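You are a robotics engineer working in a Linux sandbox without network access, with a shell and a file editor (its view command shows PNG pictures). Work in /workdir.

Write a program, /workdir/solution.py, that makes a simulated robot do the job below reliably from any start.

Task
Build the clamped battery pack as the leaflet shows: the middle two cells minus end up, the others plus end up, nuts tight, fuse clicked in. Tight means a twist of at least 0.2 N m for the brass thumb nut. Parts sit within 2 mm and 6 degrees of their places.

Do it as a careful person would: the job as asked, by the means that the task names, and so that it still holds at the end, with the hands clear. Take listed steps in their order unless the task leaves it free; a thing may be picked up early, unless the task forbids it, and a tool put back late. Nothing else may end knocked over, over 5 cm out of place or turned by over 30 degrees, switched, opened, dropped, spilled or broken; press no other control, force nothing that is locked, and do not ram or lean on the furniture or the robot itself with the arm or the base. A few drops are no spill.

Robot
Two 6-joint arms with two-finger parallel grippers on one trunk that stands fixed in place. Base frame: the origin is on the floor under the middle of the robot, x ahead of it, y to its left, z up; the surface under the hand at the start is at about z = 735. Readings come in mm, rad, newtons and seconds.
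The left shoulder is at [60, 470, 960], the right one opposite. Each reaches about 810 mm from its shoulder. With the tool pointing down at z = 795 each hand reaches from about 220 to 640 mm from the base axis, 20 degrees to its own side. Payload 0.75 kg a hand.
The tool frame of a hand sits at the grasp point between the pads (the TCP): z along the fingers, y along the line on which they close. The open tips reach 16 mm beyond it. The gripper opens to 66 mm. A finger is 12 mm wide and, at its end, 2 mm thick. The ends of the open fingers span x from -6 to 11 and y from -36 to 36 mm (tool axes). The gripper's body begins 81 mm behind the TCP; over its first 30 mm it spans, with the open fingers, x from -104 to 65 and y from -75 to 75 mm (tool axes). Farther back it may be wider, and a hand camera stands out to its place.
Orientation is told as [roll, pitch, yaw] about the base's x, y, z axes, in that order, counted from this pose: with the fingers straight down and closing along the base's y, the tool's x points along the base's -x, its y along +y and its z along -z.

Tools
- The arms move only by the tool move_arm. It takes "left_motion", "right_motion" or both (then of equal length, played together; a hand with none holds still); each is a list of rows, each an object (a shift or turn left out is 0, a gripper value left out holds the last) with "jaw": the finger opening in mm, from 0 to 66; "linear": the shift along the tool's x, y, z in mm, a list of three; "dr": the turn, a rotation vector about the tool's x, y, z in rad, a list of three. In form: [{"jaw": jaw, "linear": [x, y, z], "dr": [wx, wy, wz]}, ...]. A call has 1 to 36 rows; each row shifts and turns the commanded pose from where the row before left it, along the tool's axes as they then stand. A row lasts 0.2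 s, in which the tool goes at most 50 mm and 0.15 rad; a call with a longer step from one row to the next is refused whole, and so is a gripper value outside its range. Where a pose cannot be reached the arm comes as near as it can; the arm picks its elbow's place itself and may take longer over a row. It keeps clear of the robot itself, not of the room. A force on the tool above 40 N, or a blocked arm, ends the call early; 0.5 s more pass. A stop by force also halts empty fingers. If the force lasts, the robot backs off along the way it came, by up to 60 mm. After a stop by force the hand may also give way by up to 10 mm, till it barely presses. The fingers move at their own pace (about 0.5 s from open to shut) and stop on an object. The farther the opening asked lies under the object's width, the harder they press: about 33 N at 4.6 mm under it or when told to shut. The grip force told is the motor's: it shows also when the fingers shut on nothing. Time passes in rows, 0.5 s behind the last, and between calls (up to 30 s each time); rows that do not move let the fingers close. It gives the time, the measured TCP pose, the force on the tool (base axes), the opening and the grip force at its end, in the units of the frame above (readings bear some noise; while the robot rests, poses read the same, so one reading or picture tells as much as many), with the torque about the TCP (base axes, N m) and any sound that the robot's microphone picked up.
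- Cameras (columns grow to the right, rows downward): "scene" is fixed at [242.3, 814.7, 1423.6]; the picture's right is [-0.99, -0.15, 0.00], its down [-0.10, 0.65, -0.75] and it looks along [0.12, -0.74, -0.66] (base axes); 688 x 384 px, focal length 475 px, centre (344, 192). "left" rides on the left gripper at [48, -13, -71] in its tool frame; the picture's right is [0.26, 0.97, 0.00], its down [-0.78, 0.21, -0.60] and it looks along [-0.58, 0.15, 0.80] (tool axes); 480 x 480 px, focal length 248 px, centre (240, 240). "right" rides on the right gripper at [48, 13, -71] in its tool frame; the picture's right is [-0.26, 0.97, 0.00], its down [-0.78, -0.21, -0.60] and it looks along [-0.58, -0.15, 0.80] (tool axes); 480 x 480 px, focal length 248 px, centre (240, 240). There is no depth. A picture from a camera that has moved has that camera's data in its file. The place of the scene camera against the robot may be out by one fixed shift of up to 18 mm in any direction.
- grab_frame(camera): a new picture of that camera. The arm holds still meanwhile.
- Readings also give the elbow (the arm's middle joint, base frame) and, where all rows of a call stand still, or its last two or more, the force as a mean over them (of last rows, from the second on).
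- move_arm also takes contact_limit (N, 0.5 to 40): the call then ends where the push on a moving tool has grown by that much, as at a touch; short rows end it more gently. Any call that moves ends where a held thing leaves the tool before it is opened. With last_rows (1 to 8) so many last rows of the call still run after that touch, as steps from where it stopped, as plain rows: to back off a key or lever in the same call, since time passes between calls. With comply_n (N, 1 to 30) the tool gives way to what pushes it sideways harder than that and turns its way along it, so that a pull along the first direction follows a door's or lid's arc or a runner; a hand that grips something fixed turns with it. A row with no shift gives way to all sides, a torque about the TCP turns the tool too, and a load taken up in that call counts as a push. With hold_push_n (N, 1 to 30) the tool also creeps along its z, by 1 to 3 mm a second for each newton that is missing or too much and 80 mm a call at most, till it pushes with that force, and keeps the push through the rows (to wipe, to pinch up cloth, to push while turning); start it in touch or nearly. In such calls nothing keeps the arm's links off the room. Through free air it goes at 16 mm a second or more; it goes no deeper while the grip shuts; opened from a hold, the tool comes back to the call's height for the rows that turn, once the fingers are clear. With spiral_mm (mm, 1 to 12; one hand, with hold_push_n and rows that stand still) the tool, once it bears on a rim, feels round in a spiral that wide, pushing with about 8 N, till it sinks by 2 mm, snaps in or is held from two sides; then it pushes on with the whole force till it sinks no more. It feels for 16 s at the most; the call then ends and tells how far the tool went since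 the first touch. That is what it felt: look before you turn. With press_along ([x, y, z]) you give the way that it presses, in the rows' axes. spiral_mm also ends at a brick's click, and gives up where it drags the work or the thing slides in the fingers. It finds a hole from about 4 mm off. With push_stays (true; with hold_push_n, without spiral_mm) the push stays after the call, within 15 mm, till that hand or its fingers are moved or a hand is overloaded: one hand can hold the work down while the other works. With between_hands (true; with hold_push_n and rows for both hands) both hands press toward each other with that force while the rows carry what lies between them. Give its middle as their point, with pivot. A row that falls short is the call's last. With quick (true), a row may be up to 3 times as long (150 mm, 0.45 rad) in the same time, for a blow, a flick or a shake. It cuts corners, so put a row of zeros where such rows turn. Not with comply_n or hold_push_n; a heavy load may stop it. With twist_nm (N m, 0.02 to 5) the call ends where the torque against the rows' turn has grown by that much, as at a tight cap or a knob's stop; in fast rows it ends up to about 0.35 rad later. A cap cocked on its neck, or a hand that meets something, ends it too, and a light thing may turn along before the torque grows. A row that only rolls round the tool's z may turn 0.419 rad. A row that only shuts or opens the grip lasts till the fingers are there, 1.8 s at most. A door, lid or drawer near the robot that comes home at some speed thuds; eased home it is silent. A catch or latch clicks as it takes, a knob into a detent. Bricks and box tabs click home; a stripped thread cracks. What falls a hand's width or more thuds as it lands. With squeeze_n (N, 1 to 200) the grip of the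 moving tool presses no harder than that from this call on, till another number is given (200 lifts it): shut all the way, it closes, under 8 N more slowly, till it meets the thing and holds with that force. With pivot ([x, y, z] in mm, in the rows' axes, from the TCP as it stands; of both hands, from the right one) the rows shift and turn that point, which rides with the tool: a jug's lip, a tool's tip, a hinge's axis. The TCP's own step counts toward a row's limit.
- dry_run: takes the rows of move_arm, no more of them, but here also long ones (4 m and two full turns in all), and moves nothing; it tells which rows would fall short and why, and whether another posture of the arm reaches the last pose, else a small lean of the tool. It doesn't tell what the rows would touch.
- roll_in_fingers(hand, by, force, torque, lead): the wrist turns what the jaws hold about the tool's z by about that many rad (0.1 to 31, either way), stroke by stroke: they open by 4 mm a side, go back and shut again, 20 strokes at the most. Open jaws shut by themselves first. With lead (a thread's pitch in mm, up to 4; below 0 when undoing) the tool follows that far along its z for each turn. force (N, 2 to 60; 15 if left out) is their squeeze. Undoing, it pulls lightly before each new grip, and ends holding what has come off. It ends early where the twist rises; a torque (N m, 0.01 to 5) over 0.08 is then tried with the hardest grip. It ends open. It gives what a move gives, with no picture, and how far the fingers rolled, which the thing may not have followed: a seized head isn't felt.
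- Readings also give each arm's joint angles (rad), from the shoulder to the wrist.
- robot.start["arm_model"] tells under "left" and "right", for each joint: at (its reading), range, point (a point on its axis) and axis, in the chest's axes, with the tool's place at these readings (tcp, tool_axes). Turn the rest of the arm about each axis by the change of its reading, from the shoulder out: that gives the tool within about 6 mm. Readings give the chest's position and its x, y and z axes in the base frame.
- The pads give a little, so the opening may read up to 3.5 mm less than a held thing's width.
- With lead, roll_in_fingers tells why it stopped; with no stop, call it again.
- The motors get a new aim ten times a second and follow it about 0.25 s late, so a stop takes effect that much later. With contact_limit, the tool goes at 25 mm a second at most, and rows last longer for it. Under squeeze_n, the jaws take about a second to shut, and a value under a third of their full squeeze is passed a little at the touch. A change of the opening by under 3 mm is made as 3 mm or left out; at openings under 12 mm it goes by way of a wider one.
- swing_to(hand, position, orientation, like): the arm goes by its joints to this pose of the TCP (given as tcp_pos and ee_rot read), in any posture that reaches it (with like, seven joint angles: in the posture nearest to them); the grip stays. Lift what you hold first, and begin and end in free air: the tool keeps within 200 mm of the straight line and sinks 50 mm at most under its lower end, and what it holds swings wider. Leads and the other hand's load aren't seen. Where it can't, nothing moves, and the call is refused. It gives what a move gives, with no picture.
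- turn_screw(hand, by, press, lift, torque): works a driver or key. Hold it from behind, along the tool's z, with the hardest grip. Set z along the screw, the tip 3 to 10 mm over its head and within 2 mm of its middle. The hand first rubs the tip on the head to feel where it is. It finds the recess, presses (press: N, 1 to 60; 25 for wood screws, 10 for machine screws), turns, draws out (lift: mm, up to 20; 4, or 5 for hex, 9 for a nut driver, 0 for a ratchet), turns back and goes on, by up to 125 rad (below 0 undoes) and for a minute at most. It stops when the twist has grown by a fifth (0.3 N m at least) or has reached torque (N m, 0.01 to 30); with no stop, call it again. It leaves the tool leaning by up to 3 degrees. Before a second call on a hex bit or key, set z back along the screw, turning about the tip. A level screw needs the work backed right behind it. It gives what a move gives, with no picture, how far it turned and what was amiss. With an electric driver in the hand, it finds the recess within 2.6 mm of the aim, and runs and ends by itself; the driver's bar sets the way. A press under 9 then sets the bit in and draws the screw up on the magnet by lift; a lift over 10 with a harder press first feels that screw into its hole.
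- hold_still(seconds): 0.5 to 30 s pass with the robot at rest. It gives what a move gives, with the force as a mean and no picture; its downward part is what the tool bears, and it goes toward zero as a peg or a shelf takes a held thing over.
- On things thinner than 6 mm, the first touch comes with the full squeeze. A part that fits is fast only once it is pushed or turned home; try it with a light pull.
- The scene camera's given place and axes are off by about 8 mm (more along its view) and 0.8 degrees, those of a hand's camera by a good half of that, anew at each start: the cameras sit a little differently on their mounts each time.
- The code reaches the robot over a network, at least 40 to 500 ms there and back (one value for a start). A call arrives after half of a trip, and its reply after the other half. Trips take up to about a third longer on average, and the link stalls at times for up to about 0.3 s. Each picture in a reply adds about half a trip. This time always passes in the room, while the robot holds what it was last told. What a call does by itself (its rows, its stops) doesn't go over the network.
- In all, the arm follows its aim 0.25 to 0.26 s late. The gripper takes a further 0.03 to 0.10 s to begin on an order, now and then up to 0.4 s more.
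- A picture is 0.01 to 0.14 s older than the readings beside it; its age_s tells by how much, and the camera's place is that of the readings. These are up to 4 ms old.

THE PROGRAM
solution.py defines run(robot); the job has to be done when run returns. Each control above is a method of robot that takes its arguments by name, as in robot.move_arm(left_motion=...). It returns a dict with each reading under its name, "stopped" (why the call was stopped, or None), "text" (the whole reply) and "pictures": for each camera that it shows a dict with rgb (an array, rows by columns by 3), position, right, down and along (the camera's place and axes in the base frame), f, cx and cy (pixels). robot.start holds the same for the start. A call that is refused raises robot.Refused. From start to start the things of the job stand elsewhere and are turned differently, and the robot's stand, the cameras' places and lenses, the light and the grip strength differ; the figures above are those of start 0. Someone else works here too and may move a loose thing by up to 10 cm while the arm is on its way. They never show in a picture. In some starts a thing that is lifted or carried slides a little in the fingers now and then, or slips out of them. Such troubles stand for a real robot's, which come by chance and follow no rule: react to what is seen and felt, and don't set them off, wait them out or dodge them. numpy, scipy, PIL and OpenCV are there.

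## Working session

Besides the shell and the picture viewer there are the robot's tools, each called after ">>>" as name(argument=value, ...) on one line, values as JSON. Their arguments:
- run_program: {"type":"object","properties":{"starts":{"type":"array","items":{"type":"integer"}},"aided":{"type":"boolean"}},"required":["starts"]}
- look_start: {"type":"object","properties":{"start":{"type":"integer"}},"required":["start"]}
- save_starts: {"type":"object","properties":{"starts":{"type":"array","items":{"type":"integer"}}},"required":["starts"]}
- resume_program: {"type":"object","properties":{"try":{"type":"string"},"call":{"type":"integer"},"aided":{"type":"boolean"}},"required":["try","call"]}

Start 0 reads:
t: 0.0
left_tcp_pos: [310.6, 170.6, 1092.5]
left_ee_rot: [0.007, 0.007, -0.002]
left_ft_force: [0.0, 0.0, -0.1]
left_wrist_torque: [0.02, 0.03, 0.01]
left_gripper_width: 66.0
left_grasp_force: 0.1
left_joint angles: [0.874, 0.122, 0.0, 1.311, 0.002, 1.721, 0.873]
left_elbow: [121.1, 397.0, 1250.9]
right_tcp_pos: [336.4, -109.4, 1022.3]
right_ee_rot: [-0.007, 0.007, 0.002]
right_ft_force: [-0.4, -0.9, -0.4]
right_wrist_torque: [-0.01, 0.0, 0.03]
right_gripper_width: 66.0
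right_grasp_force: 0.1
right_joint angles: [0.916, 0.34, 0.0, 1.234, 0.002, 1.578, 0.915]
right_elbow: [154.8, -346.0, 1223.1]
chest position: [0.0, 0.3, 959.9]
chest axes: [[1.0, 0.0, 0.0], [0.0, 1.0, 0.0], [0.0, 0.0, 1.0]]
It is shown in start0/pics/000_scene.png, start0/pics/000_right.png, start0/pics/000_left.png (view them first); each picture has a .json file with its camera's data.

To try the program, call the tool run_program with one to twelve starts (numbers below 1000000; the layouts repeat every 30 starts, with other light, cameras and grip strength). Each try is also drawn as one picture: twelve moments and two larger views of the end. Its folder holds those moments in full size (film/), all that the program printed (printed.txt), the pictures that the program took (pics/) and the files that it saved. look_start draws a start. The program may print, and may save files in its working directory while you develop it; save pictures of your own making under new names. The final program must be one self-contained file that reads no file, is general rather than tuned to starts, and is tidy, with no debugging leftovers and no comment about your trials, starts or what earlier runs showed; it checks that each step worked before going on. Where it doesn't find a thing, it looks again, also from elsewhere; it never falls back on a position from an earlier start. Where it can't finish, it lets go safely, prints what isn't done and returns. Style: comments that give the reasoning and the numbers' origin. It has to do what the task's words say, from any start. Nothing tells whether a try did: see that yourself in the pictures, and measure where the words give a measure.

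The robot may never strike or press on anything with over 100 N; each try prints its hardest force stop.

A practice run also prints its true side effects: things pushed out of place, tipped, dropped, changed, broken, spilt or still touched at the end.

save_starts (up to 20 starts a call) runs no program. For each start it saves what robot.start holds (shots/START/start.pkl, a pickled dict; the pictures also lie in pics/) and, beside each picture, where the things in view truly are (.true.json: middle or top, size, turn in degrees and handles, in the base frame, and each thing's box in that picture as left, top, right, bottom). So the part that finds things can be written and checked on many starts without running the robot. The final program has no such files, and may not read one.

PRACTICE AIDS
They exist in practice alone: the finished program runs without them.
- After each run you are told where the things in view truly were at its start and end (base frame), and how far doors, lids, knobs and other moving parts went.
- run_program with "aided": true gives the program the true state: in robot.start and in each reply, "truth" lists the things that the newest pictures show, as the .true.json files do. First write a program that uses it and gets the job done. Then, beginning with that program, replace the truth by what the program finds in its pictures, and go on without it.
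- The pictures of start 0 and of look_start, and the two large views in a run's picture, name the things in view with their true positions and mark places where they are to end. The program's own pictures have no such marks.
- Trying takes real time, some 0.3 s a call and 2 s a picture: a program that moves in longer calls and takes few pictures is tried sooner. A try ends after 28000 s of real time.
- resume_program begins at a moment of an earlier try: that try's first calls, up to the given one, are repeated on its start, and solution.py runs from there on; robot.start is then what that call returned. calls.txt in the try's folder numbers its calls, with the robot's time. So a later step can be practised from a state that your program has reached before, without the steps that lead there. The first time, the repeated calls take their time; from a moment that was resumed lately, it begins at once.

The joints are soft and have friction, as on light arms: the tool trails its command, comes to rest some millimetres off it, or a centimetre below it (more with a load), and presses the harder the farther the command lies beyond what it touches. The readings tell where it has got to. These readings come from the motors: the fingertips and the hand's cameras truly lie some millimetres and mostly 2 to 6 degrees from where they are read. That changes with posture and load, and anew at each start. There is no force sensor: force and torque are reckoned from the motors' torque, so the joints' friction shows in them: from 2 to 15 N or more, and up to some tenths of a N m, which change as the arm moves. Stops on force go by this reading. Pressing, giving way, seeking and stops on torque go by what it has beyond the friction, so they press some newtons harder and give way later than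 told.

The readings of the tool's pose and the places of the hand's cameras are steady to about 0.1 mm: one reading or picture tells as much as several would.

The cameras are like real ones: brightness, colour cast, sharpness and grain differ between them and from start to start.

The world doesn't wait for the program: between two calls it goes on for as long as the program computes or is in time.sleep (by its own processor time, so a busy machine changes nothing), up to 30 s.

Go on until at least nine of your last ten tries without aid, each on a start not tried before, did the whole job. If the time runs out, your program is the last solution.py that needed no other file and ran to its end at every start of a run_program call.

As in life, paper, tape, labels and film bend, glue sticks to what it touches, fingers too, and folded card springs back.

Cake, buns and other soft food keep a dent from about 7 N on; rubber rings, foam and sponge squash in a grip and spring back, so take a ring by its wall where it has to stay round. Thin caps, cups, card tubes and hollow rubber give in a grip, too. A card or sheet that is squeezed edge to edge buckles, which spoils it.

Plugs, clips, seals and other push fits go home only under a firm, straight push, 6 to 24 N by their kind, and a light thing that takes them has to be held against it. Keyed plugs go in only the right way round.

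```bash
cd /workdir; ls -laR . | head -60; cat start0/pics/*.json; nproc; free -g; python3 -V
```

```text
.:
total 16
drwxr-xr-x  4 agent agent 4096 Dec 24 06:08 .
drwxr-xr-x 22 root  root  4096 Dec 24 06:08 ..
drwxr-xr-x  2 agent agent 4096 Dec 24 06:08 pics
drwxr-xr-x  3 agent agent 4096 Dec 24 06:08 start0

./pics:
total 8
drwxr-xr-x 2 agent agent 4096 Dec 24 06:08 .
drwxr-xr-x 4 agent agent 4096 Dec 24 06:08 ..

./start0:
total 12
drwxr-xr-x 3 agent agent 4096 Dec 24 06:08 .
drwxr-xr-x 4 agent agent 4096 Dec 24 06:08 ..
drwxr-xr-x 2 agent agent 4096 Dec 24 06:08 pics

./start0/pics:
total 1040
drwxr-xr-x 2 agent agent   4096 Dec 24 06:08 .
drwxr-xr-x 3 agent agent   4096 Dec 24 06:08 ..
-rw-r--r-- 1 agent agent    195 Jan  1  1970 000_left.json
-rw-r--r-- 1 agent agent 357100 Jan  1  1970 000_left.png
-rw-r--r-- 1 agent agent    197 Jan  1  1970 000_right.json
-rw-r--r-- 1 agent agent 270019 Jan  1  1970 000_right.png
-rw-r--r-- 1 agent agent    197 Jan  1  1970 000_scene.json
-rw-r--r-- 1 agent agent 412519 Jan  1  1970 000_scene.png
{"position": [262.5, 157.8, 1162.2], "right": [-0.2547, 0.967, 0.0109], "down": [0.7796, 0.1987, 0.5939], "along": [0.5721, 0.1598, -0.8044], "f": 248.2, "cx": 240.0, "cy": 240.0, "age_s": 0.023}{"position": [288.7, -95.9, 1093.3], "right": [0.2548, 0.967, -0.0063], "down": [0.7797, -0.2016, 0.5927], "along": [0.5719, -0.1559, -0.8054], "f": 248.2, "cx": 240.0, "cy": 240.0, "age_s": 0.047}{"position": [242.3, 814.7, 1423.6], "right": [-0.9879, -0.1549, 0.0], "down": [-0.1024, 0.6527, -0.7506], "along": [0.1163, -0.7416, -0.6607], "f": 475.3, "cx": 344.0, "cy": 192.0, "age_s": 0.048}2
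               total        used        free      shared  buff/cache   available
Mem:               3           0           3           0           0           3
Swap:              0           0           0
Python 3.13.15
```

View /workdir/start0/pics/000_scene.png

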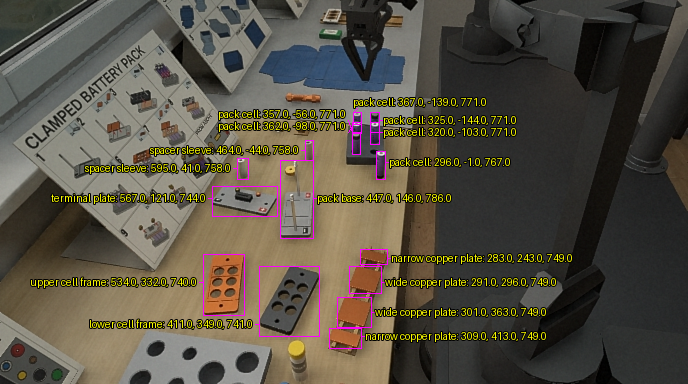

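View /workdir/start0/pics/000_right.png

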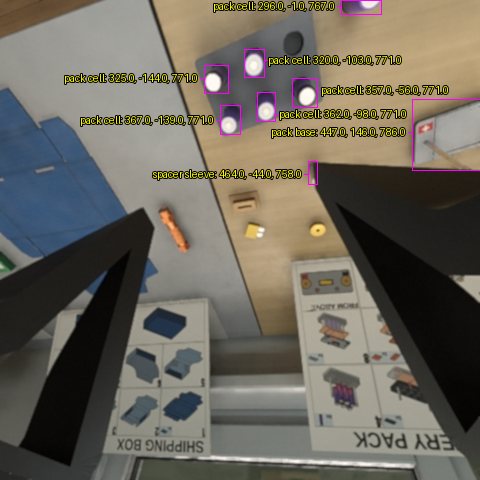

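View /workdir/start0/pics/000_left.png

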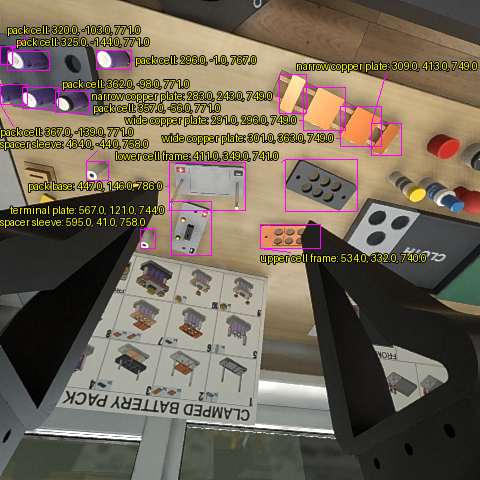

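>>> save_starts(starts=[0,1,2,3,4,5,6,7,8,9,10,11,12,13,14,15,16,17,18,19])

```text
shots/0: start.pkl, pics/000_scene.true.json, pics/000_right.true.json, pics/000_left.true.json
shots/1: start.pkl, pics/000_scene.true.json, pics/000_right.true.json, pics/000_left.true.json
shots/2: start.pkl, pics/000_scene.true.json, pics/000_right.true.json, pics/000_left.true.json
shots/3: start.pkl, pics/000_scene.true.json, pics/000_right.true.json, pics/000_left.true.json
shots/4: start.pkl, pics/000_scene.true.json, pics/000_right.true.json, pics/000_left.true.json
shots/5: start.pkl, pics/000_scene.true.json, pics/000_right.true.json, pics/000_left.true.json
shots/6: start.pkl, pics/000_scene.true.json, pics/000_right.true.json, pics/000_left.true.json
shots/7: start.pkl, pics/000_scene.true.json, pics/000_right.true.json, pics/000_left.true.json
shots/8: start.pkl, pics/000_scene.true.json, pics/000_right.true.json, pics/000_left.true.json
shots/9: start.pkl, pics/000_scene.true.json, pics/000_right.true.json, pics/000_left.true.json
shots/10: start.pkl, pics/000_scene.true.json, pics/000_right.true.json, pics/000_left.true.json
shots/11: start.pkl, pics/000_scene.true.json, pics/000_right.true.json, pics/000_left.true.json
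shots/12: start.pkl, pics/000_scene.true.json, pics/000_right.true.json, pics/000_left.true.json
shots/13: start.pkl, pics/000_scene.true.json, pics/000_right.true.json, pics/000_left.true.json
shots/14: start.pkl, pics/000_scene.true.json, pics/000_right.true.json, pics/000_left.true.json
shots/15: start.pkl, pics/000_scene.true.json, pics/000_right.true.json, pics/000_left.true.json
shots/16: start.pkl, pics/000_scene.true.json, pics/000_right.true.json, pics/000_left.true.json
shots/17: start.pkl, pics/000_scene.true.json, pics/000_right.true.json, pics/000_left.true.json
shots/18: start.pkl, pics/000_scene.true.json, pics/000_right.true.json, pics/000_left.true.json
shots/19: start.pkl, pics/000_scene.true.json, pics/000_right.true.json, pics/000_left.true.json
```

>>> save_starts(starts=[20,21,22,23,24,25,26,27,28,29])

```text
shots/20: start.pkl, pics/000_scene.true.json, pics/000_right.true.json, pics/000_left.true.json
shots/21: start.pkl, pics/000_scene.true.json, pics/000_right.true.json, pics/000_left.true.json
shots/22: start.pkl, pics/000_scene.true.json, pics/000_right.true.json, pics/000_left.true.json
shots/23: start.pkl, pics/000_scene.true.json, pics/000_right.true.json, pics/000_left.true.json
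shots/24: start.pkl, pics/000_scene.true.json, pics/000_right.true.json, pics/000_left.true.json
shots/25: start.pkl, pics/000_scene.true.json, pics/000_right.true.json, pics/000_left.true.json
shots/26: start.pkl, pics/000_scene.true.json, pics/000_right.true.json, pics/000_left.true.json
shots/27: start.pkl, pics/000_scene.true.json, pics/000_right.true.json, pics/000_left.true.json
shots/28: start.pkl, pics/000_scene.true.json, pics/000_right.true.json, pics/000_left.true.json
shots/29: start.pkl, pics/000_scene.true.json, pics/000_right.true.json, pics/000_left.true.json
```

```bash
cd /workdir; ls -R shots/0; for c in scene left right; do cat shots/0/pics/000_$c.true.json; echo; done; python3 -c "
import pickle
s=pickle.load(open('shots/0/start.pkl','rb'))
for k,v in s.items():
    if k=='pictures':
        for c,p in v.items(): print(c,{a:(b if a!='rgb' else b.shape) for a,b in p.items()})
    else: print(k,':',v)
"; pip list 2>/dev/null
```

```text
shots/0:
pics
start.pkl

shots/0/pics:
000_left.json
000_left.png
000_left.true.json
000_right.json
000_right.png
000_right.true.json
000_scene.json
000_scene.png
000_scene.true.json
{"time_s": 0.0, "things": [{"name": "pack base", "centre": [447.0, 146.0, 786.0], "size": [124.0, 58.0, 102.0], "yaw": -80.0, "tilt": 0, "foot_top_z": [735.0, 837.0], "box": [280, 160, 313, 238]}, {"name": "narrow copper plate", "centre": [309.0, 413.0, 749.0], "size": [21.0, 46.0, 4.0], "yaw": -99.0, "tilt": 0, "foot_top_z": [747.0, 751.0], "box": [329, 328, 361, 348]}, {"name": "wide copper plate", "centre": [301.0, 363.0, 749.0], "size": [45.0, 46.0, 4.0], "yaw": -99.0, "tilt": 0, "foot_top_z": [747.0, 751.0], "box": [337, 297, 371, 327]}, {"name": "wide copper plate", "centre": [291.0, 296.0, 749.0], "size": [45.0, 46.0, 4.0], "yaw":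 -99.0, "tilt": 0, "foot_top_z": [747.0, 751.0], "box": [349, 266, 381, 293]}, {"name": "narrow copper plate", "centre": [283.0, 243.0, 749.0], "size": [21.0, 46.0, 4.0], "yaw": -99.0, "tilt": 0, "foot_top_z": [747.0, 751.0], "box": [360, 249, 387, 264]}, {"name": "lower cell frame", "centre": [411.0, 349.0, 741.0], "size": [124.0, 56.0, 12.0], "yaw": -101.0, "tilt": 0, "foot_top_z": [735.0, 747.0], "box": [259, 266, 319, 336]}, {"name": "pack cell", "centre": [296.0, -1.0, 767.0], "size": [18.0, 18.0, 65.0], "yaw": -105.0, "tilt": 0, "foot_top_z": [735.0, 800.0], "box": [376, 151, 385, 179]}, {"name": "pack cell", "centre": [362.0, -98.0, 771.0], "size": [18.0, 18.0, 65.0], "yaw": -83.0, "tilt": 0, "foot_top_z": [739.0, 804.0], "box": [352, 122, 361, 133]}, {"name": "pack cell", "centre": [325.0, -144.0, 771.0], "size": [18.0, 18.0, 65.0], "yaw": -83.0, "tilt": 180, "foot_top_z": [739.0, 804.0], "box": [370, 112, 379, 132]}, {"name": "pack cell", "centre": [357.0, -56.0, 771.0], "size": [18.0, 18.0, 65.0], "yaw": -83.0, "tilt": 180, "foot_top_z": [739.0, 804.0], "box": [352, 132, 360, 154]}, {"name": "pack cell", "centre": [320.0, -103.0, 771.0], "size": [18.0, 18.0, 65.0], "yaw": -83.0, "tilt": 0, "foot_top_z": [739.0, 804.0], "box": [370, 122, 379, 144]}, {"name": "pack cell", "centre": [367.0, -139.0, 771.0], "size": [18.0, 18.0, 65.0], "yaw": -83.0, "tilt": 0, "foot_top_z": [739.0, 804.0], "box": [353, 112, 361, 124]}, {"name": "spacer sleeve", "centre": [464.0, -44.0, 758.0], "size": [16.0, 16.0, 46.0], "yaw": 15.0, "tilt": 0, "foot_top_z": [735.0, 781.0], "box": [305, 140, 313, 160]}, {"name": "spacer sleeve", "centre": [595.0, 41.0, 758.0], "size": [16.0, 16.0, 46.0], "yaw": -118.0, "tilt": 0, "foot_top_z": [735.0, 781.0], "box": [237, 158, 248, 179]}, {"name": "upper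 cell frame", "centre": [534.0, 332.0, 740.0], "size": [124.0, 56.0, 9.0], "yaw": -77.0, "tilt": 0, "foot_top_z": [735.0, 744.0], "box": [203, 254, 244, 315]}, {"name": "terminal plate", "centre": [567.0, 121.0, 744.0], "size": [124.0, 56.0, 19.0], "yaw": 172.0, "tilt": 0, "foot_top_z": [735.0, 754.0], "box": [212, 186, 277, 216]}]}
{"time_s": 0.0, "things": [{"name": "pack base", "centre": [447.0, 146.0, 786.0], "size": [124.0, 58.0, 102.0], "yaw": -80.0, "tilt": 0, "foot_top_z": [735.0, 837.0], "box": [169, 162, 245, 210]}, {"name": "narrow copper plate", "centre": [309.0, 413.0, 749.0], "size": [21.0, 46.0, 4.0], "yaw": -99.0, "tilt": 0, "foot_top_z": [747.0, 751.0], "box": [371, 123, 401, 155]}, {"name": "wide copper plate", "centre": [301.0, 363.0, 749.0], "size": [45.0, 46.0, 4.0], "yaw": -99.0, "tilt": 0, "foot_top_z": [747.0, 751.0], "box": [340, 106, 381, 146]}, {"name": "wide copper plate", "centre": [291.0, 296.0, 749.0], "size": [45.0, 46.0, 4.0], "yaw": -99.0, "tilt": 0, "foot_top_z": [747.0, 751.0], "box": [303, 87, 345, 130]}, {"name": "narrow copper plate", "centre": [283.0, 243.0, 749.0], "size": [21.0, 46.0, 4.0], "yaw": -99.0, "tilt": 0, "foot_top_z": [747.0, 751.0], "box": [279, 74, 306, 113]}, {"name": "lower cell frame", "centre": [411.0, 349.0, 741.0], "size": [124.0, 56.0, 12.0], "yaw": -101.0, "tilt": 0, "foot_top_z": [735.0, 747.0], "box": [285, 159, 357, 211]}, {"name": "pack cell", "centre": [296.0, -1.0, 767.0], "size": [18.0, 18.0, 65.0], "yaw": -105.0, "tilt": 0, "foot_top_z": [735.0, 800.0], "box": [96, 50, 131, 69]}, {"name": "pack cell", "centre": [362.0, -98.0, 771.0], "size": [18.0, 18.0, 65.0], "yaw": -83.0, "tilt": 0, "foot_top_z": [739.0, 804.0], "box": [22, 87, 58, 108]}, {"name": "pack cell", "centre": [325.0, -144.0, 771.0], "size":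 [18.0, 18.0, 65.0], "yaw": -83.0, "tilt": 180, "foot_top_z": [739.0, 804.0], "box": [0, 46, 12, 64]}, {"name": "pack cell", "centre": [357.0, -56.0, 771.0], "size": [18.0, 18.0, 65.0], "yaw": -83.0, "tilt": 180, "foot_top_z": [739.0, 804.0], "box": [55, 91, 89, 112]}, {"name": "pack cell", "centre": [320.0, -103.0, 771.0], "size": [18.0, 18.0, 65.0], "yaw": -83.0, "tilt": 0, "foot_top_z": [739.0, 804.0], "box": [7, 51, 49, 70]}, {"name": "pack cell", "centre": [367.0, -139.0, 771.0], "size": [18.0, 18.0, 65.0], "yaw": -83.0, "tilt": 0, "foot_top_z": [739.0, 804.0], "box": [0, 84, 27, 104]}, {"name": "spacer sleeve", "centre": [464.0, -44.0, 758.0], "size": [16.0, 16.0, 46.0], "yaw": 15.0, "tilt": 0, "foot_top_z": [735.0, 781.0], "box": [86, 161, 108, 180]}, {"name": "spacer sleeve", "centre": [595.0, 41.0, 758.0], "size": [16.0, 16.0, 46.0], "yaw": -118.0, "tilt": 0, "foot_top_z": [735.0, 781.0], "box": [140, 229, 155, 248]}, {"name": "upper cell frame", "centre": [534.0, 332.0, 740.0], "size": [124.0, 56.0, 9.0], "yaw": -77.0, "tilt": 0, "foot_top_z": [735.0, 744.0], "box": [260, 224, 320, 248]}, {"name": "terminal plate", "centre": [567.0, 121.0, 744.0], "size": [124.0, 56.0, 19.0], "yaw": 172.0, "tilt": 0, "foot_top_z": [735.0, 754.0], "box": [171, 201, 211, 255]}]}
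{"time_s": 0.0, "things": [{"name": "pack base", "centre": [447.0, 146.0, 786.0], "size": [124.0, 58.0, 102.0], "yaw": -80.0, "tilt": 0, "foot_top_z": [735.0, 837.0], "box": [412, 99, 480, 170]}, {"name": "narrow copper plate", "centre": [309.0, 413.0, 749.0], "size": [21.0, 46.0, 4.0], "yaw": -99.0, "tilt": 0, "foot_top_z": [747.0, 751.0]}, {"name": "wide copper plate", "centre": [301.0, 363.0, 749.0], "size": [45.0, 46.0, 4.0], "yaw": -99.0, "tilt": 0, "foot_top_z": [747.0, 751.0]}, {"name": "wide copper plate", "centre": [291.0, 296.0, 749.0], "size": [45.0, 46.0, 4.0], "yaw": -99.0, "tilt": 0, "foot_top_z": [747.0, 751.0]}, {"name": "narrow copper plate", "centre": [283.0, 243.0, 749.0], "size": [21.0, 46.0, 4.0], "yaw": -99.0, "tilt": 0, "foot_top_z": [747.0, 751.0]}, {"name": "lower cell frame", "centre": [411.0, 349.0, 741.0], "size": [124.0, 56.0, 12.0], "yaw": -101.0, "tilt": 0, "foot_top_z": [735.0, 747.0]}, {"name": "pack cell", "centre": [296.0, -1.0, 767.0], "size": [18.0, 18.0, 65.0], "yaw": -105.0, "tilt": 0, "foot_top_z": [735.0, 800.0], "box": [341, 0, 381, 14]}, {"name": "pack cell", "centre": [362.0, -98.0, 771.0], "size": [18.0, 18.0, 65.0], "yaw": -83.0, "tilt": 0, "foot_top_z": [739.0, 804.0], "box": [257, 92, 275, 121]}, {"name": "pack cell", "centre": [325.0, -144.0, 771.0], "size": [18.0, 18.0, 65.0], "yaw": -83.0, "tilt": 180, "foot_top_z": [739.0, 804.0], "box": [204, 65, 228, 93]}, {"name": "pack cell", "centre": [357.0, -56.0, 771.0], "size": [18.0, 18.0, 65.0], "yaw": -83.0, "tilt": 180, "foot_top_z": [739.0, 804.0], "box": [292, 78, 317, 107]}, {"name": "pack cell", "centre": [320.0, -103.0, 771.0], "size": [18.0, 18.0, 65.0], "yaw": -83.0, "tilt": 0, "foot_top_z": [739.0, 804.0], "box": [244, 49, 264, 77]}, {"name": "pack cell", "centre":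 [367.0, -139.0, 771.0], "size": [18.0, 18.0, 65.0], "yaw": -83.0, "tilt": 0, "foot_top_z": [739.0, 804.0], "box": [220, 105, 240, 134]}, {"name": "spacer sleeve", "centre": [464.0, -44.0, 758.0], "size": [16.0, 16.0, 46.0], "yaw": 15.0, "tilt": 0, "foot_top_z": [735.0, 781.0], "box": [308, 161, 317, 184]}, {"name": "spacer sleeve", "centre": [595.0, 41.0, 758.0], "size": [16.0, 16.0, 46.0], "yaw": -118.0, "tilt": 0, "foot_top_z": [735.0, 781.0]}, {"name": "upper cell frame", "centre": [534.0, 332.0, 740.0], "size": [124.0, 56.0, 9.0], "yaw": -77.0, "tilt": 0, "foot_top_z": [735.0, 744.0]}, {"name": "terminal plate", "centre": [567.0, 121.0, 744.0], "size": [124.0, 56.0, 19.0], "yaw": 172.0, "tilt": 0, "foot_top_z": [735.0, 754.0]}]}
stopped : None
text : t: 0.0
left_tcp_pos: [310.6, 170.6, 1092.5]
left_ee_rot: [0.007, 0.007, -0.002]
left_ft_force: [0.0, 0.0, -0.1]
left_wrist_torque: [0.02, 0.03, 0.01]
left_gripper_width: 66.0
left_grasp_force: 0.1
left_joint angles: [0.874, 0.122, 0.0, 1.311, 0.002, 1.721, 0.873]
left_elbow: [121.1, 397.0, 1250.9]
right_tcp_pos: [336.4, -109.4, 1022.3]
right_ee_rot: [-0.007, 0.007, 0.002]
right_ft_force: [-0.4, -0.9, -0.4]
right_wrist_torque: [-0.01, 0.0, 0.03]
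right_gripper_width: 66.0
right_grasp_force: 0.1
right_joint angles: [0.916, 0.34, 0.0, 1.234, 0.002, 1.578, 0.915]
right_elbow: [154.8, -346.0, 1223.1]
chest position: [0.0, 0.3, 959.9]
chest axes: [[1.0, 0.0, 0.0], [0.0, 1.0, 0.0], [0.0, 0.0, 1.0]]
t : 0.0
left_tcp_pos : [310.6, 170.6, 1092.5]
left_ee_rot : [0.007, 0.007, -0.002]
left_ft_force : [0.0, 0.0, -0.1]
left_wrist_torque : [0.02, 0.03, 0.01]
left_gripper_width : 66.0
left_grasp_force : 0.1
left_joint angles : [0.874, 0.122, 0.0, 1.311, 0.002, 1.721, 0.873]
left_elbow : [121.1, 397.0, 1250.9]
right_tcp_pos : [336.4, -109.4, 1022.3]
right_ee_rot : [-0.007, 0.007, 0.002]
right_ft_force : [-0.4, -0.9, -0.4]
right_wrist_torque : [-0.01, 0.0, 0.03]
right_gripper_width : 66.0
right_grasp_force : 0.1
right_joint angles : [0.916, 0.34, 0.0, 1.234, 0.002, 1.578, 0.915]
right_elbow : [154.8, -346.0, 1223.1]
chest position : [0.0, 0.3, 959.9]
chest axes : [[1.0, 0.0, 0.0], [0.0, 1.0, 0.0], [0.0, 0.0, 1.0]]
scene {'position': array([ 242.3,  814.7, 1423.6]), 'right': array([-0.9879, -0.1549,  0.    ]), 'down': array([-0.1024,  0.6527, -0.7506]), 'along': array([ 0.1163, -0.7416, -0.6607]), 'f': 475.3, 'cx': 344.0, 'cy': 192.0, 'age_s': 0.048, 'rgb': (384, 688, 3)}
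right {'position': array([ 288.7,  -95.9, 1093.3]), 'right': array([ 0.2548,  0.967 , -0.0063]), 'down': array([ 0.7797, -0.2016,  0.5927]), 'along': array([ 0.5719, -0.1559, -0.8054]), 'f': 248.2, 'cx': 240.0, 'cy': 240.0, 'age_s': 0.047, 'rgb': (480, 480, 3)}
left {'position': array([ 262.5,  157.8, 1162.2]), 'right': array([-0.2547,  0.967 ,  0.0109]), 'down': array([0.7796, 0.1987, 0.5939]), 'along': array([ 0.5721,  0.1598, -0.8044]), 'f': 248.2, 'cx': 240.0, 'cy': 240.0, 'age_s': 0.023, 'rgb': (480, 480, 3)}
arm_model : {'left': {'at': [0.87371, 0.1213, 0.0, 1.31004, 0.00105, 1.72089, 0.87214], 'range': [[-3.05433, 3.05433], [-1.81514, 1.22173], [0.0, 0.0], [0.03491, 3.10669], [-3.05433, 3.05433], [-1.8326, 2.19911], [-3.05433, 3.05433]], 'point': [[60.0, 470.0, -48.1], [60.0, 470.0, 0.0], [60.0, 470.0, 0.0], [121.3, 396.8, 290.6], [248.4, 245.0, 318.4], [312.0, 169.1, 332.3], [311.2, 169.9, 227.5]], 'axis': [[0.0, 0.0, -1.0], [0.7667, 0.642, 0.0], [0.0, 0.0, 0.0], [0.7667, 0.642, 0.0], [-0.6357, 0.7593, -0.1389], [0.7668, 0.6419, -0.001], [0.0077, -0.0077, 0.9999]], 'slides': [False, False, False, False, False, False, False], 'tcp': [310.5, 170.6, 132.5], 'tool_axes': [[-1.0, 0.0009, 0.0069], [0.0009, 1.0, 0.0076], [-0.0069, 0.0077, -0.9999]]}, 'right': {'at': [0.91612, 0.34034, 0.0, 1.2336, 0.00209, 1.57778, 0.91385], 'range': [[-3.05433, 3.05433], [-1.81514, 1.22173], [0.0, 0.0], [0.03491, 3.10669], [-3.05433, 3.05433], [-1.8326, 2.19911], [-3.05433, 3.05433]], 'point': [[60.0, -470.0, -48.0], [60.0, -470.0, 0.0], [60.0, -470.0, 0.0], [155.2, -346.0, 262.9], [276.9, -187.4, 262.3], [337.8, -108.0, 262.0], [337.0, -108.7, 157.2]], 'axis': [[0.0, 0.0, 1.0], [-0.7933, 0.6089, 0.0], [0.0, 0.0, 0.0], [-0.7933, 0.6089, 0.0], [0.6089, 0.7933, -0.0032], [-0.7932, 0.6089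, 0.0022], [-0.0079, -0.0068, -0.9999]], 'slides': [False, False, False, False, False, False, False], 'tcp': [336.3, -109.4, 62.2], 'tool_axes': [[-1.0, -0.0014, 0.0071], [-0.0014, 1.0, -0.0068], [-0.0071, -0.0068, -1.0]]}}
```

```bash
cd /workdir; mkdir -p v; python3 -c "
from PIL import Image
im=Image.open('shots/0/pics/000_scene.png'); im.resize((688*2,384*2),Image.LANCZOS).save('v/a.png')
im=Image.open('shots/0/pics/000_left.png'); im.resize((1200,1200),Image.LANCZOS).rotate(180).save('v/b.png')
"; python3 -m pip list 2>/dev/null; python3 -c "import cv2,scipy,numpy;print(cv2.__version__,scipy.__version__,numpy.__version__)"; python3 -c "import matplotlib"
```

```text
4.12.0 1.16.1 2.3.5Traceback (most recent call last):
  File "<string>", line 1, in <module>
    import matplotlib
ModuleNotFoundError: No module named 'matplotlib'
```

View /workdir/v/a.png

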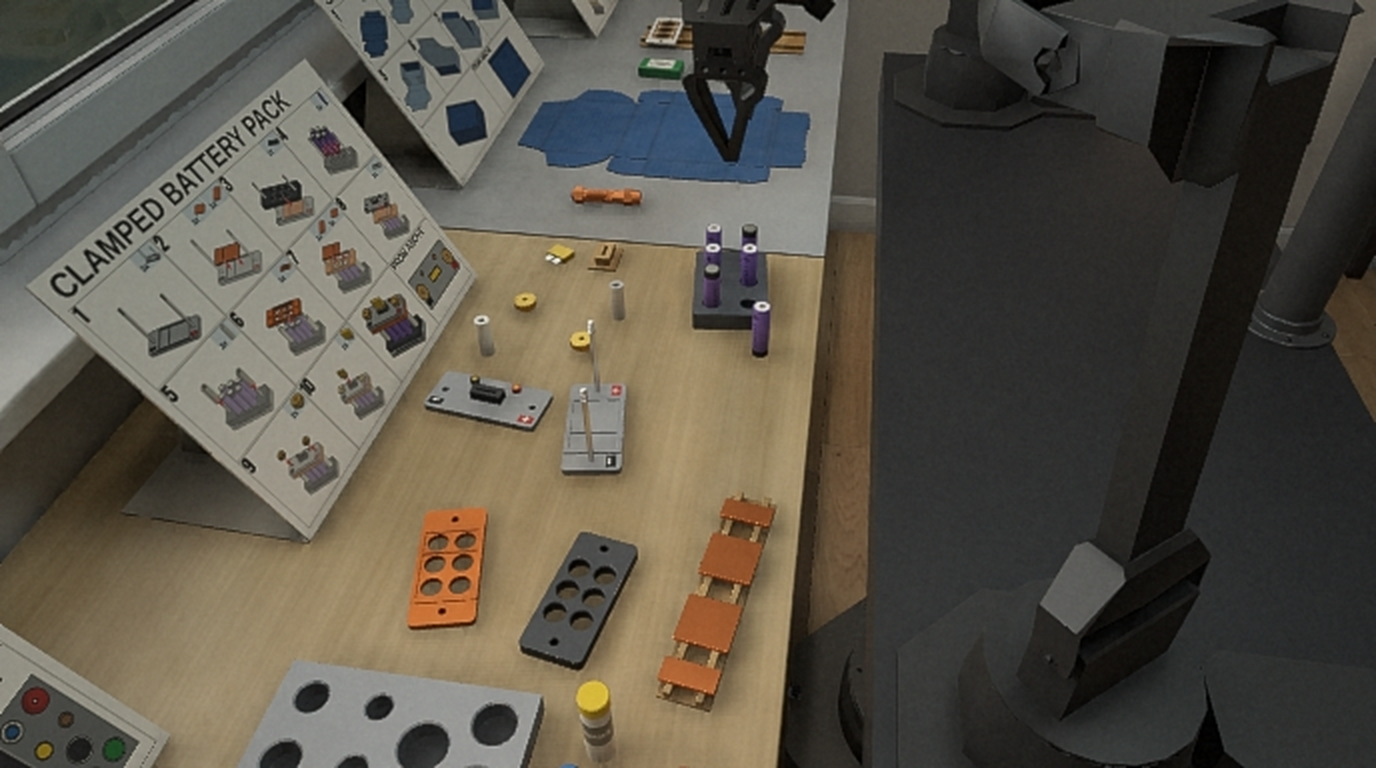

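View /workdir/v/b.png

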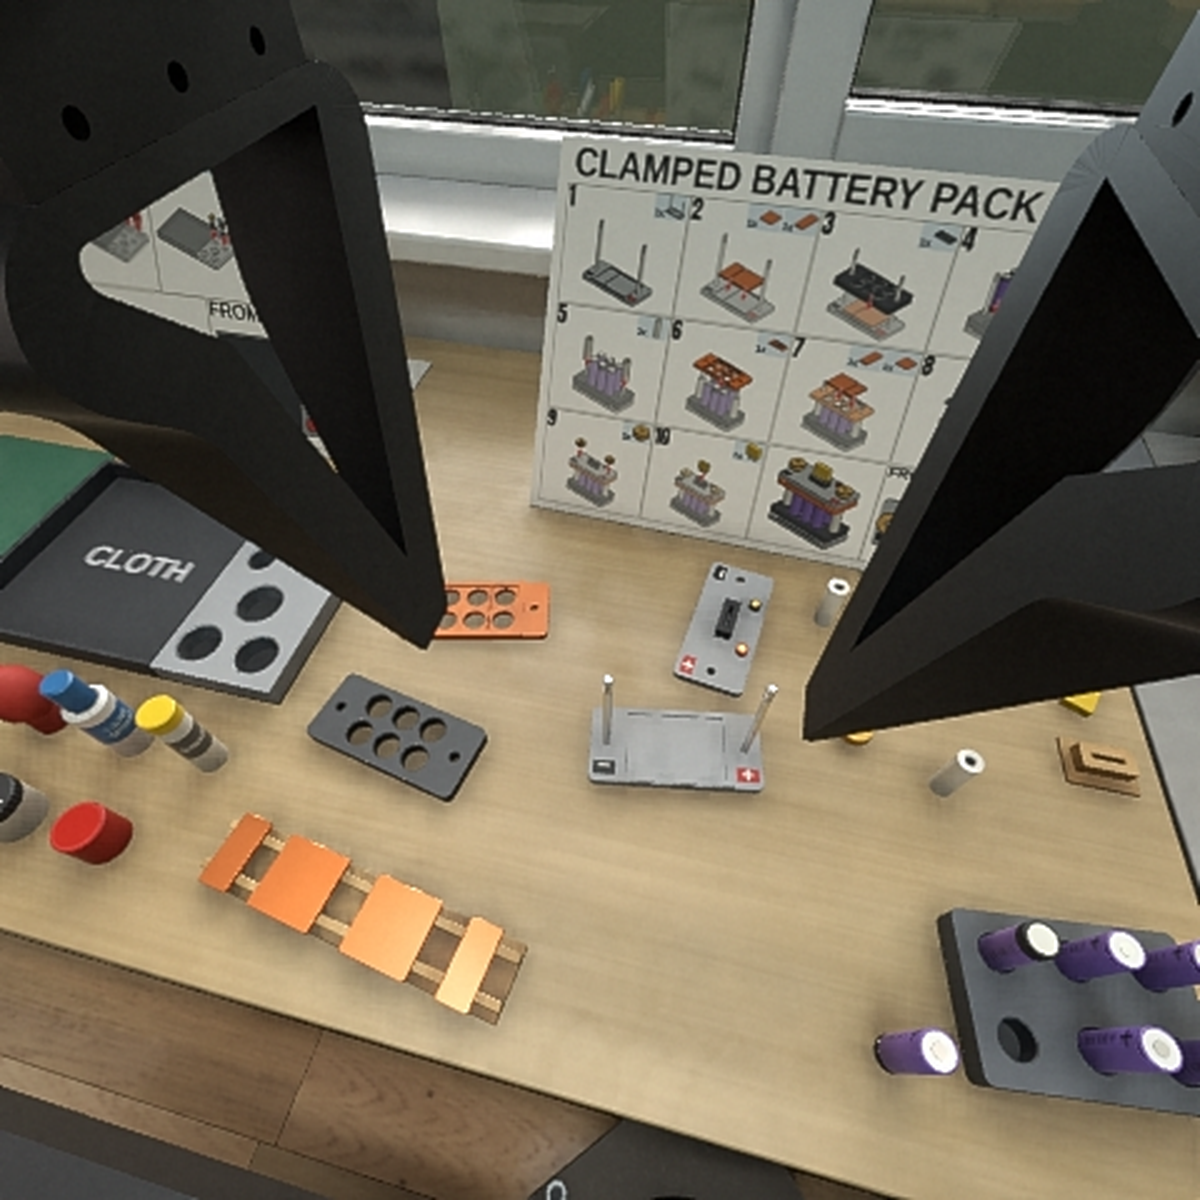

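>>> look_start(start=1)

```text
t: 0.0
left_tcp_pos: [289.6, 18.4, 1037.5]
left_ee_rot: [0.014, 0.007, 0.0]
left_ft_force: [0.8, -0.7, 0.5]
left_wrist_torque: [-0.02, 0.0, -0.03]
left_gripper_width: 66.0
left_grasp_force: 0.0
left_joint angles: [1.1, 0.586, 0.0, 0.78, 0.0, 1.789, 1.1]
left_elbow: [157.9, 277.9, 1177.1]
right_tcp_pos: [450.9, -398.9, 1018.6]
right_ee_rot: [0.0, 0.012, 0.002]
right_ft_force: [0.3, 0.6, 0.6]
right_wrist_torque: [-0.03, 0.0, -0.03]
right_gripper_width: 66.0
right_grasp_force: 0.0
right_joint angles: [0.178, 0.141, 0.0, 1.531, 0.002, 1.482, 0.176]
right_elbow: [158.9, -452.1, 1249.1]
chest position: [-0.2, 0.0, 960.0]
chest axes: [[1.0, 0.0, 0.0], [0.0, 1.0, 0.0], [0.0, 0.0, 1.0]]
pictures: runs/003_start1/pics/000_scene.png, runs/003_start1/pics/000_right.png, runs/003_start1/pics/000_left.png
```

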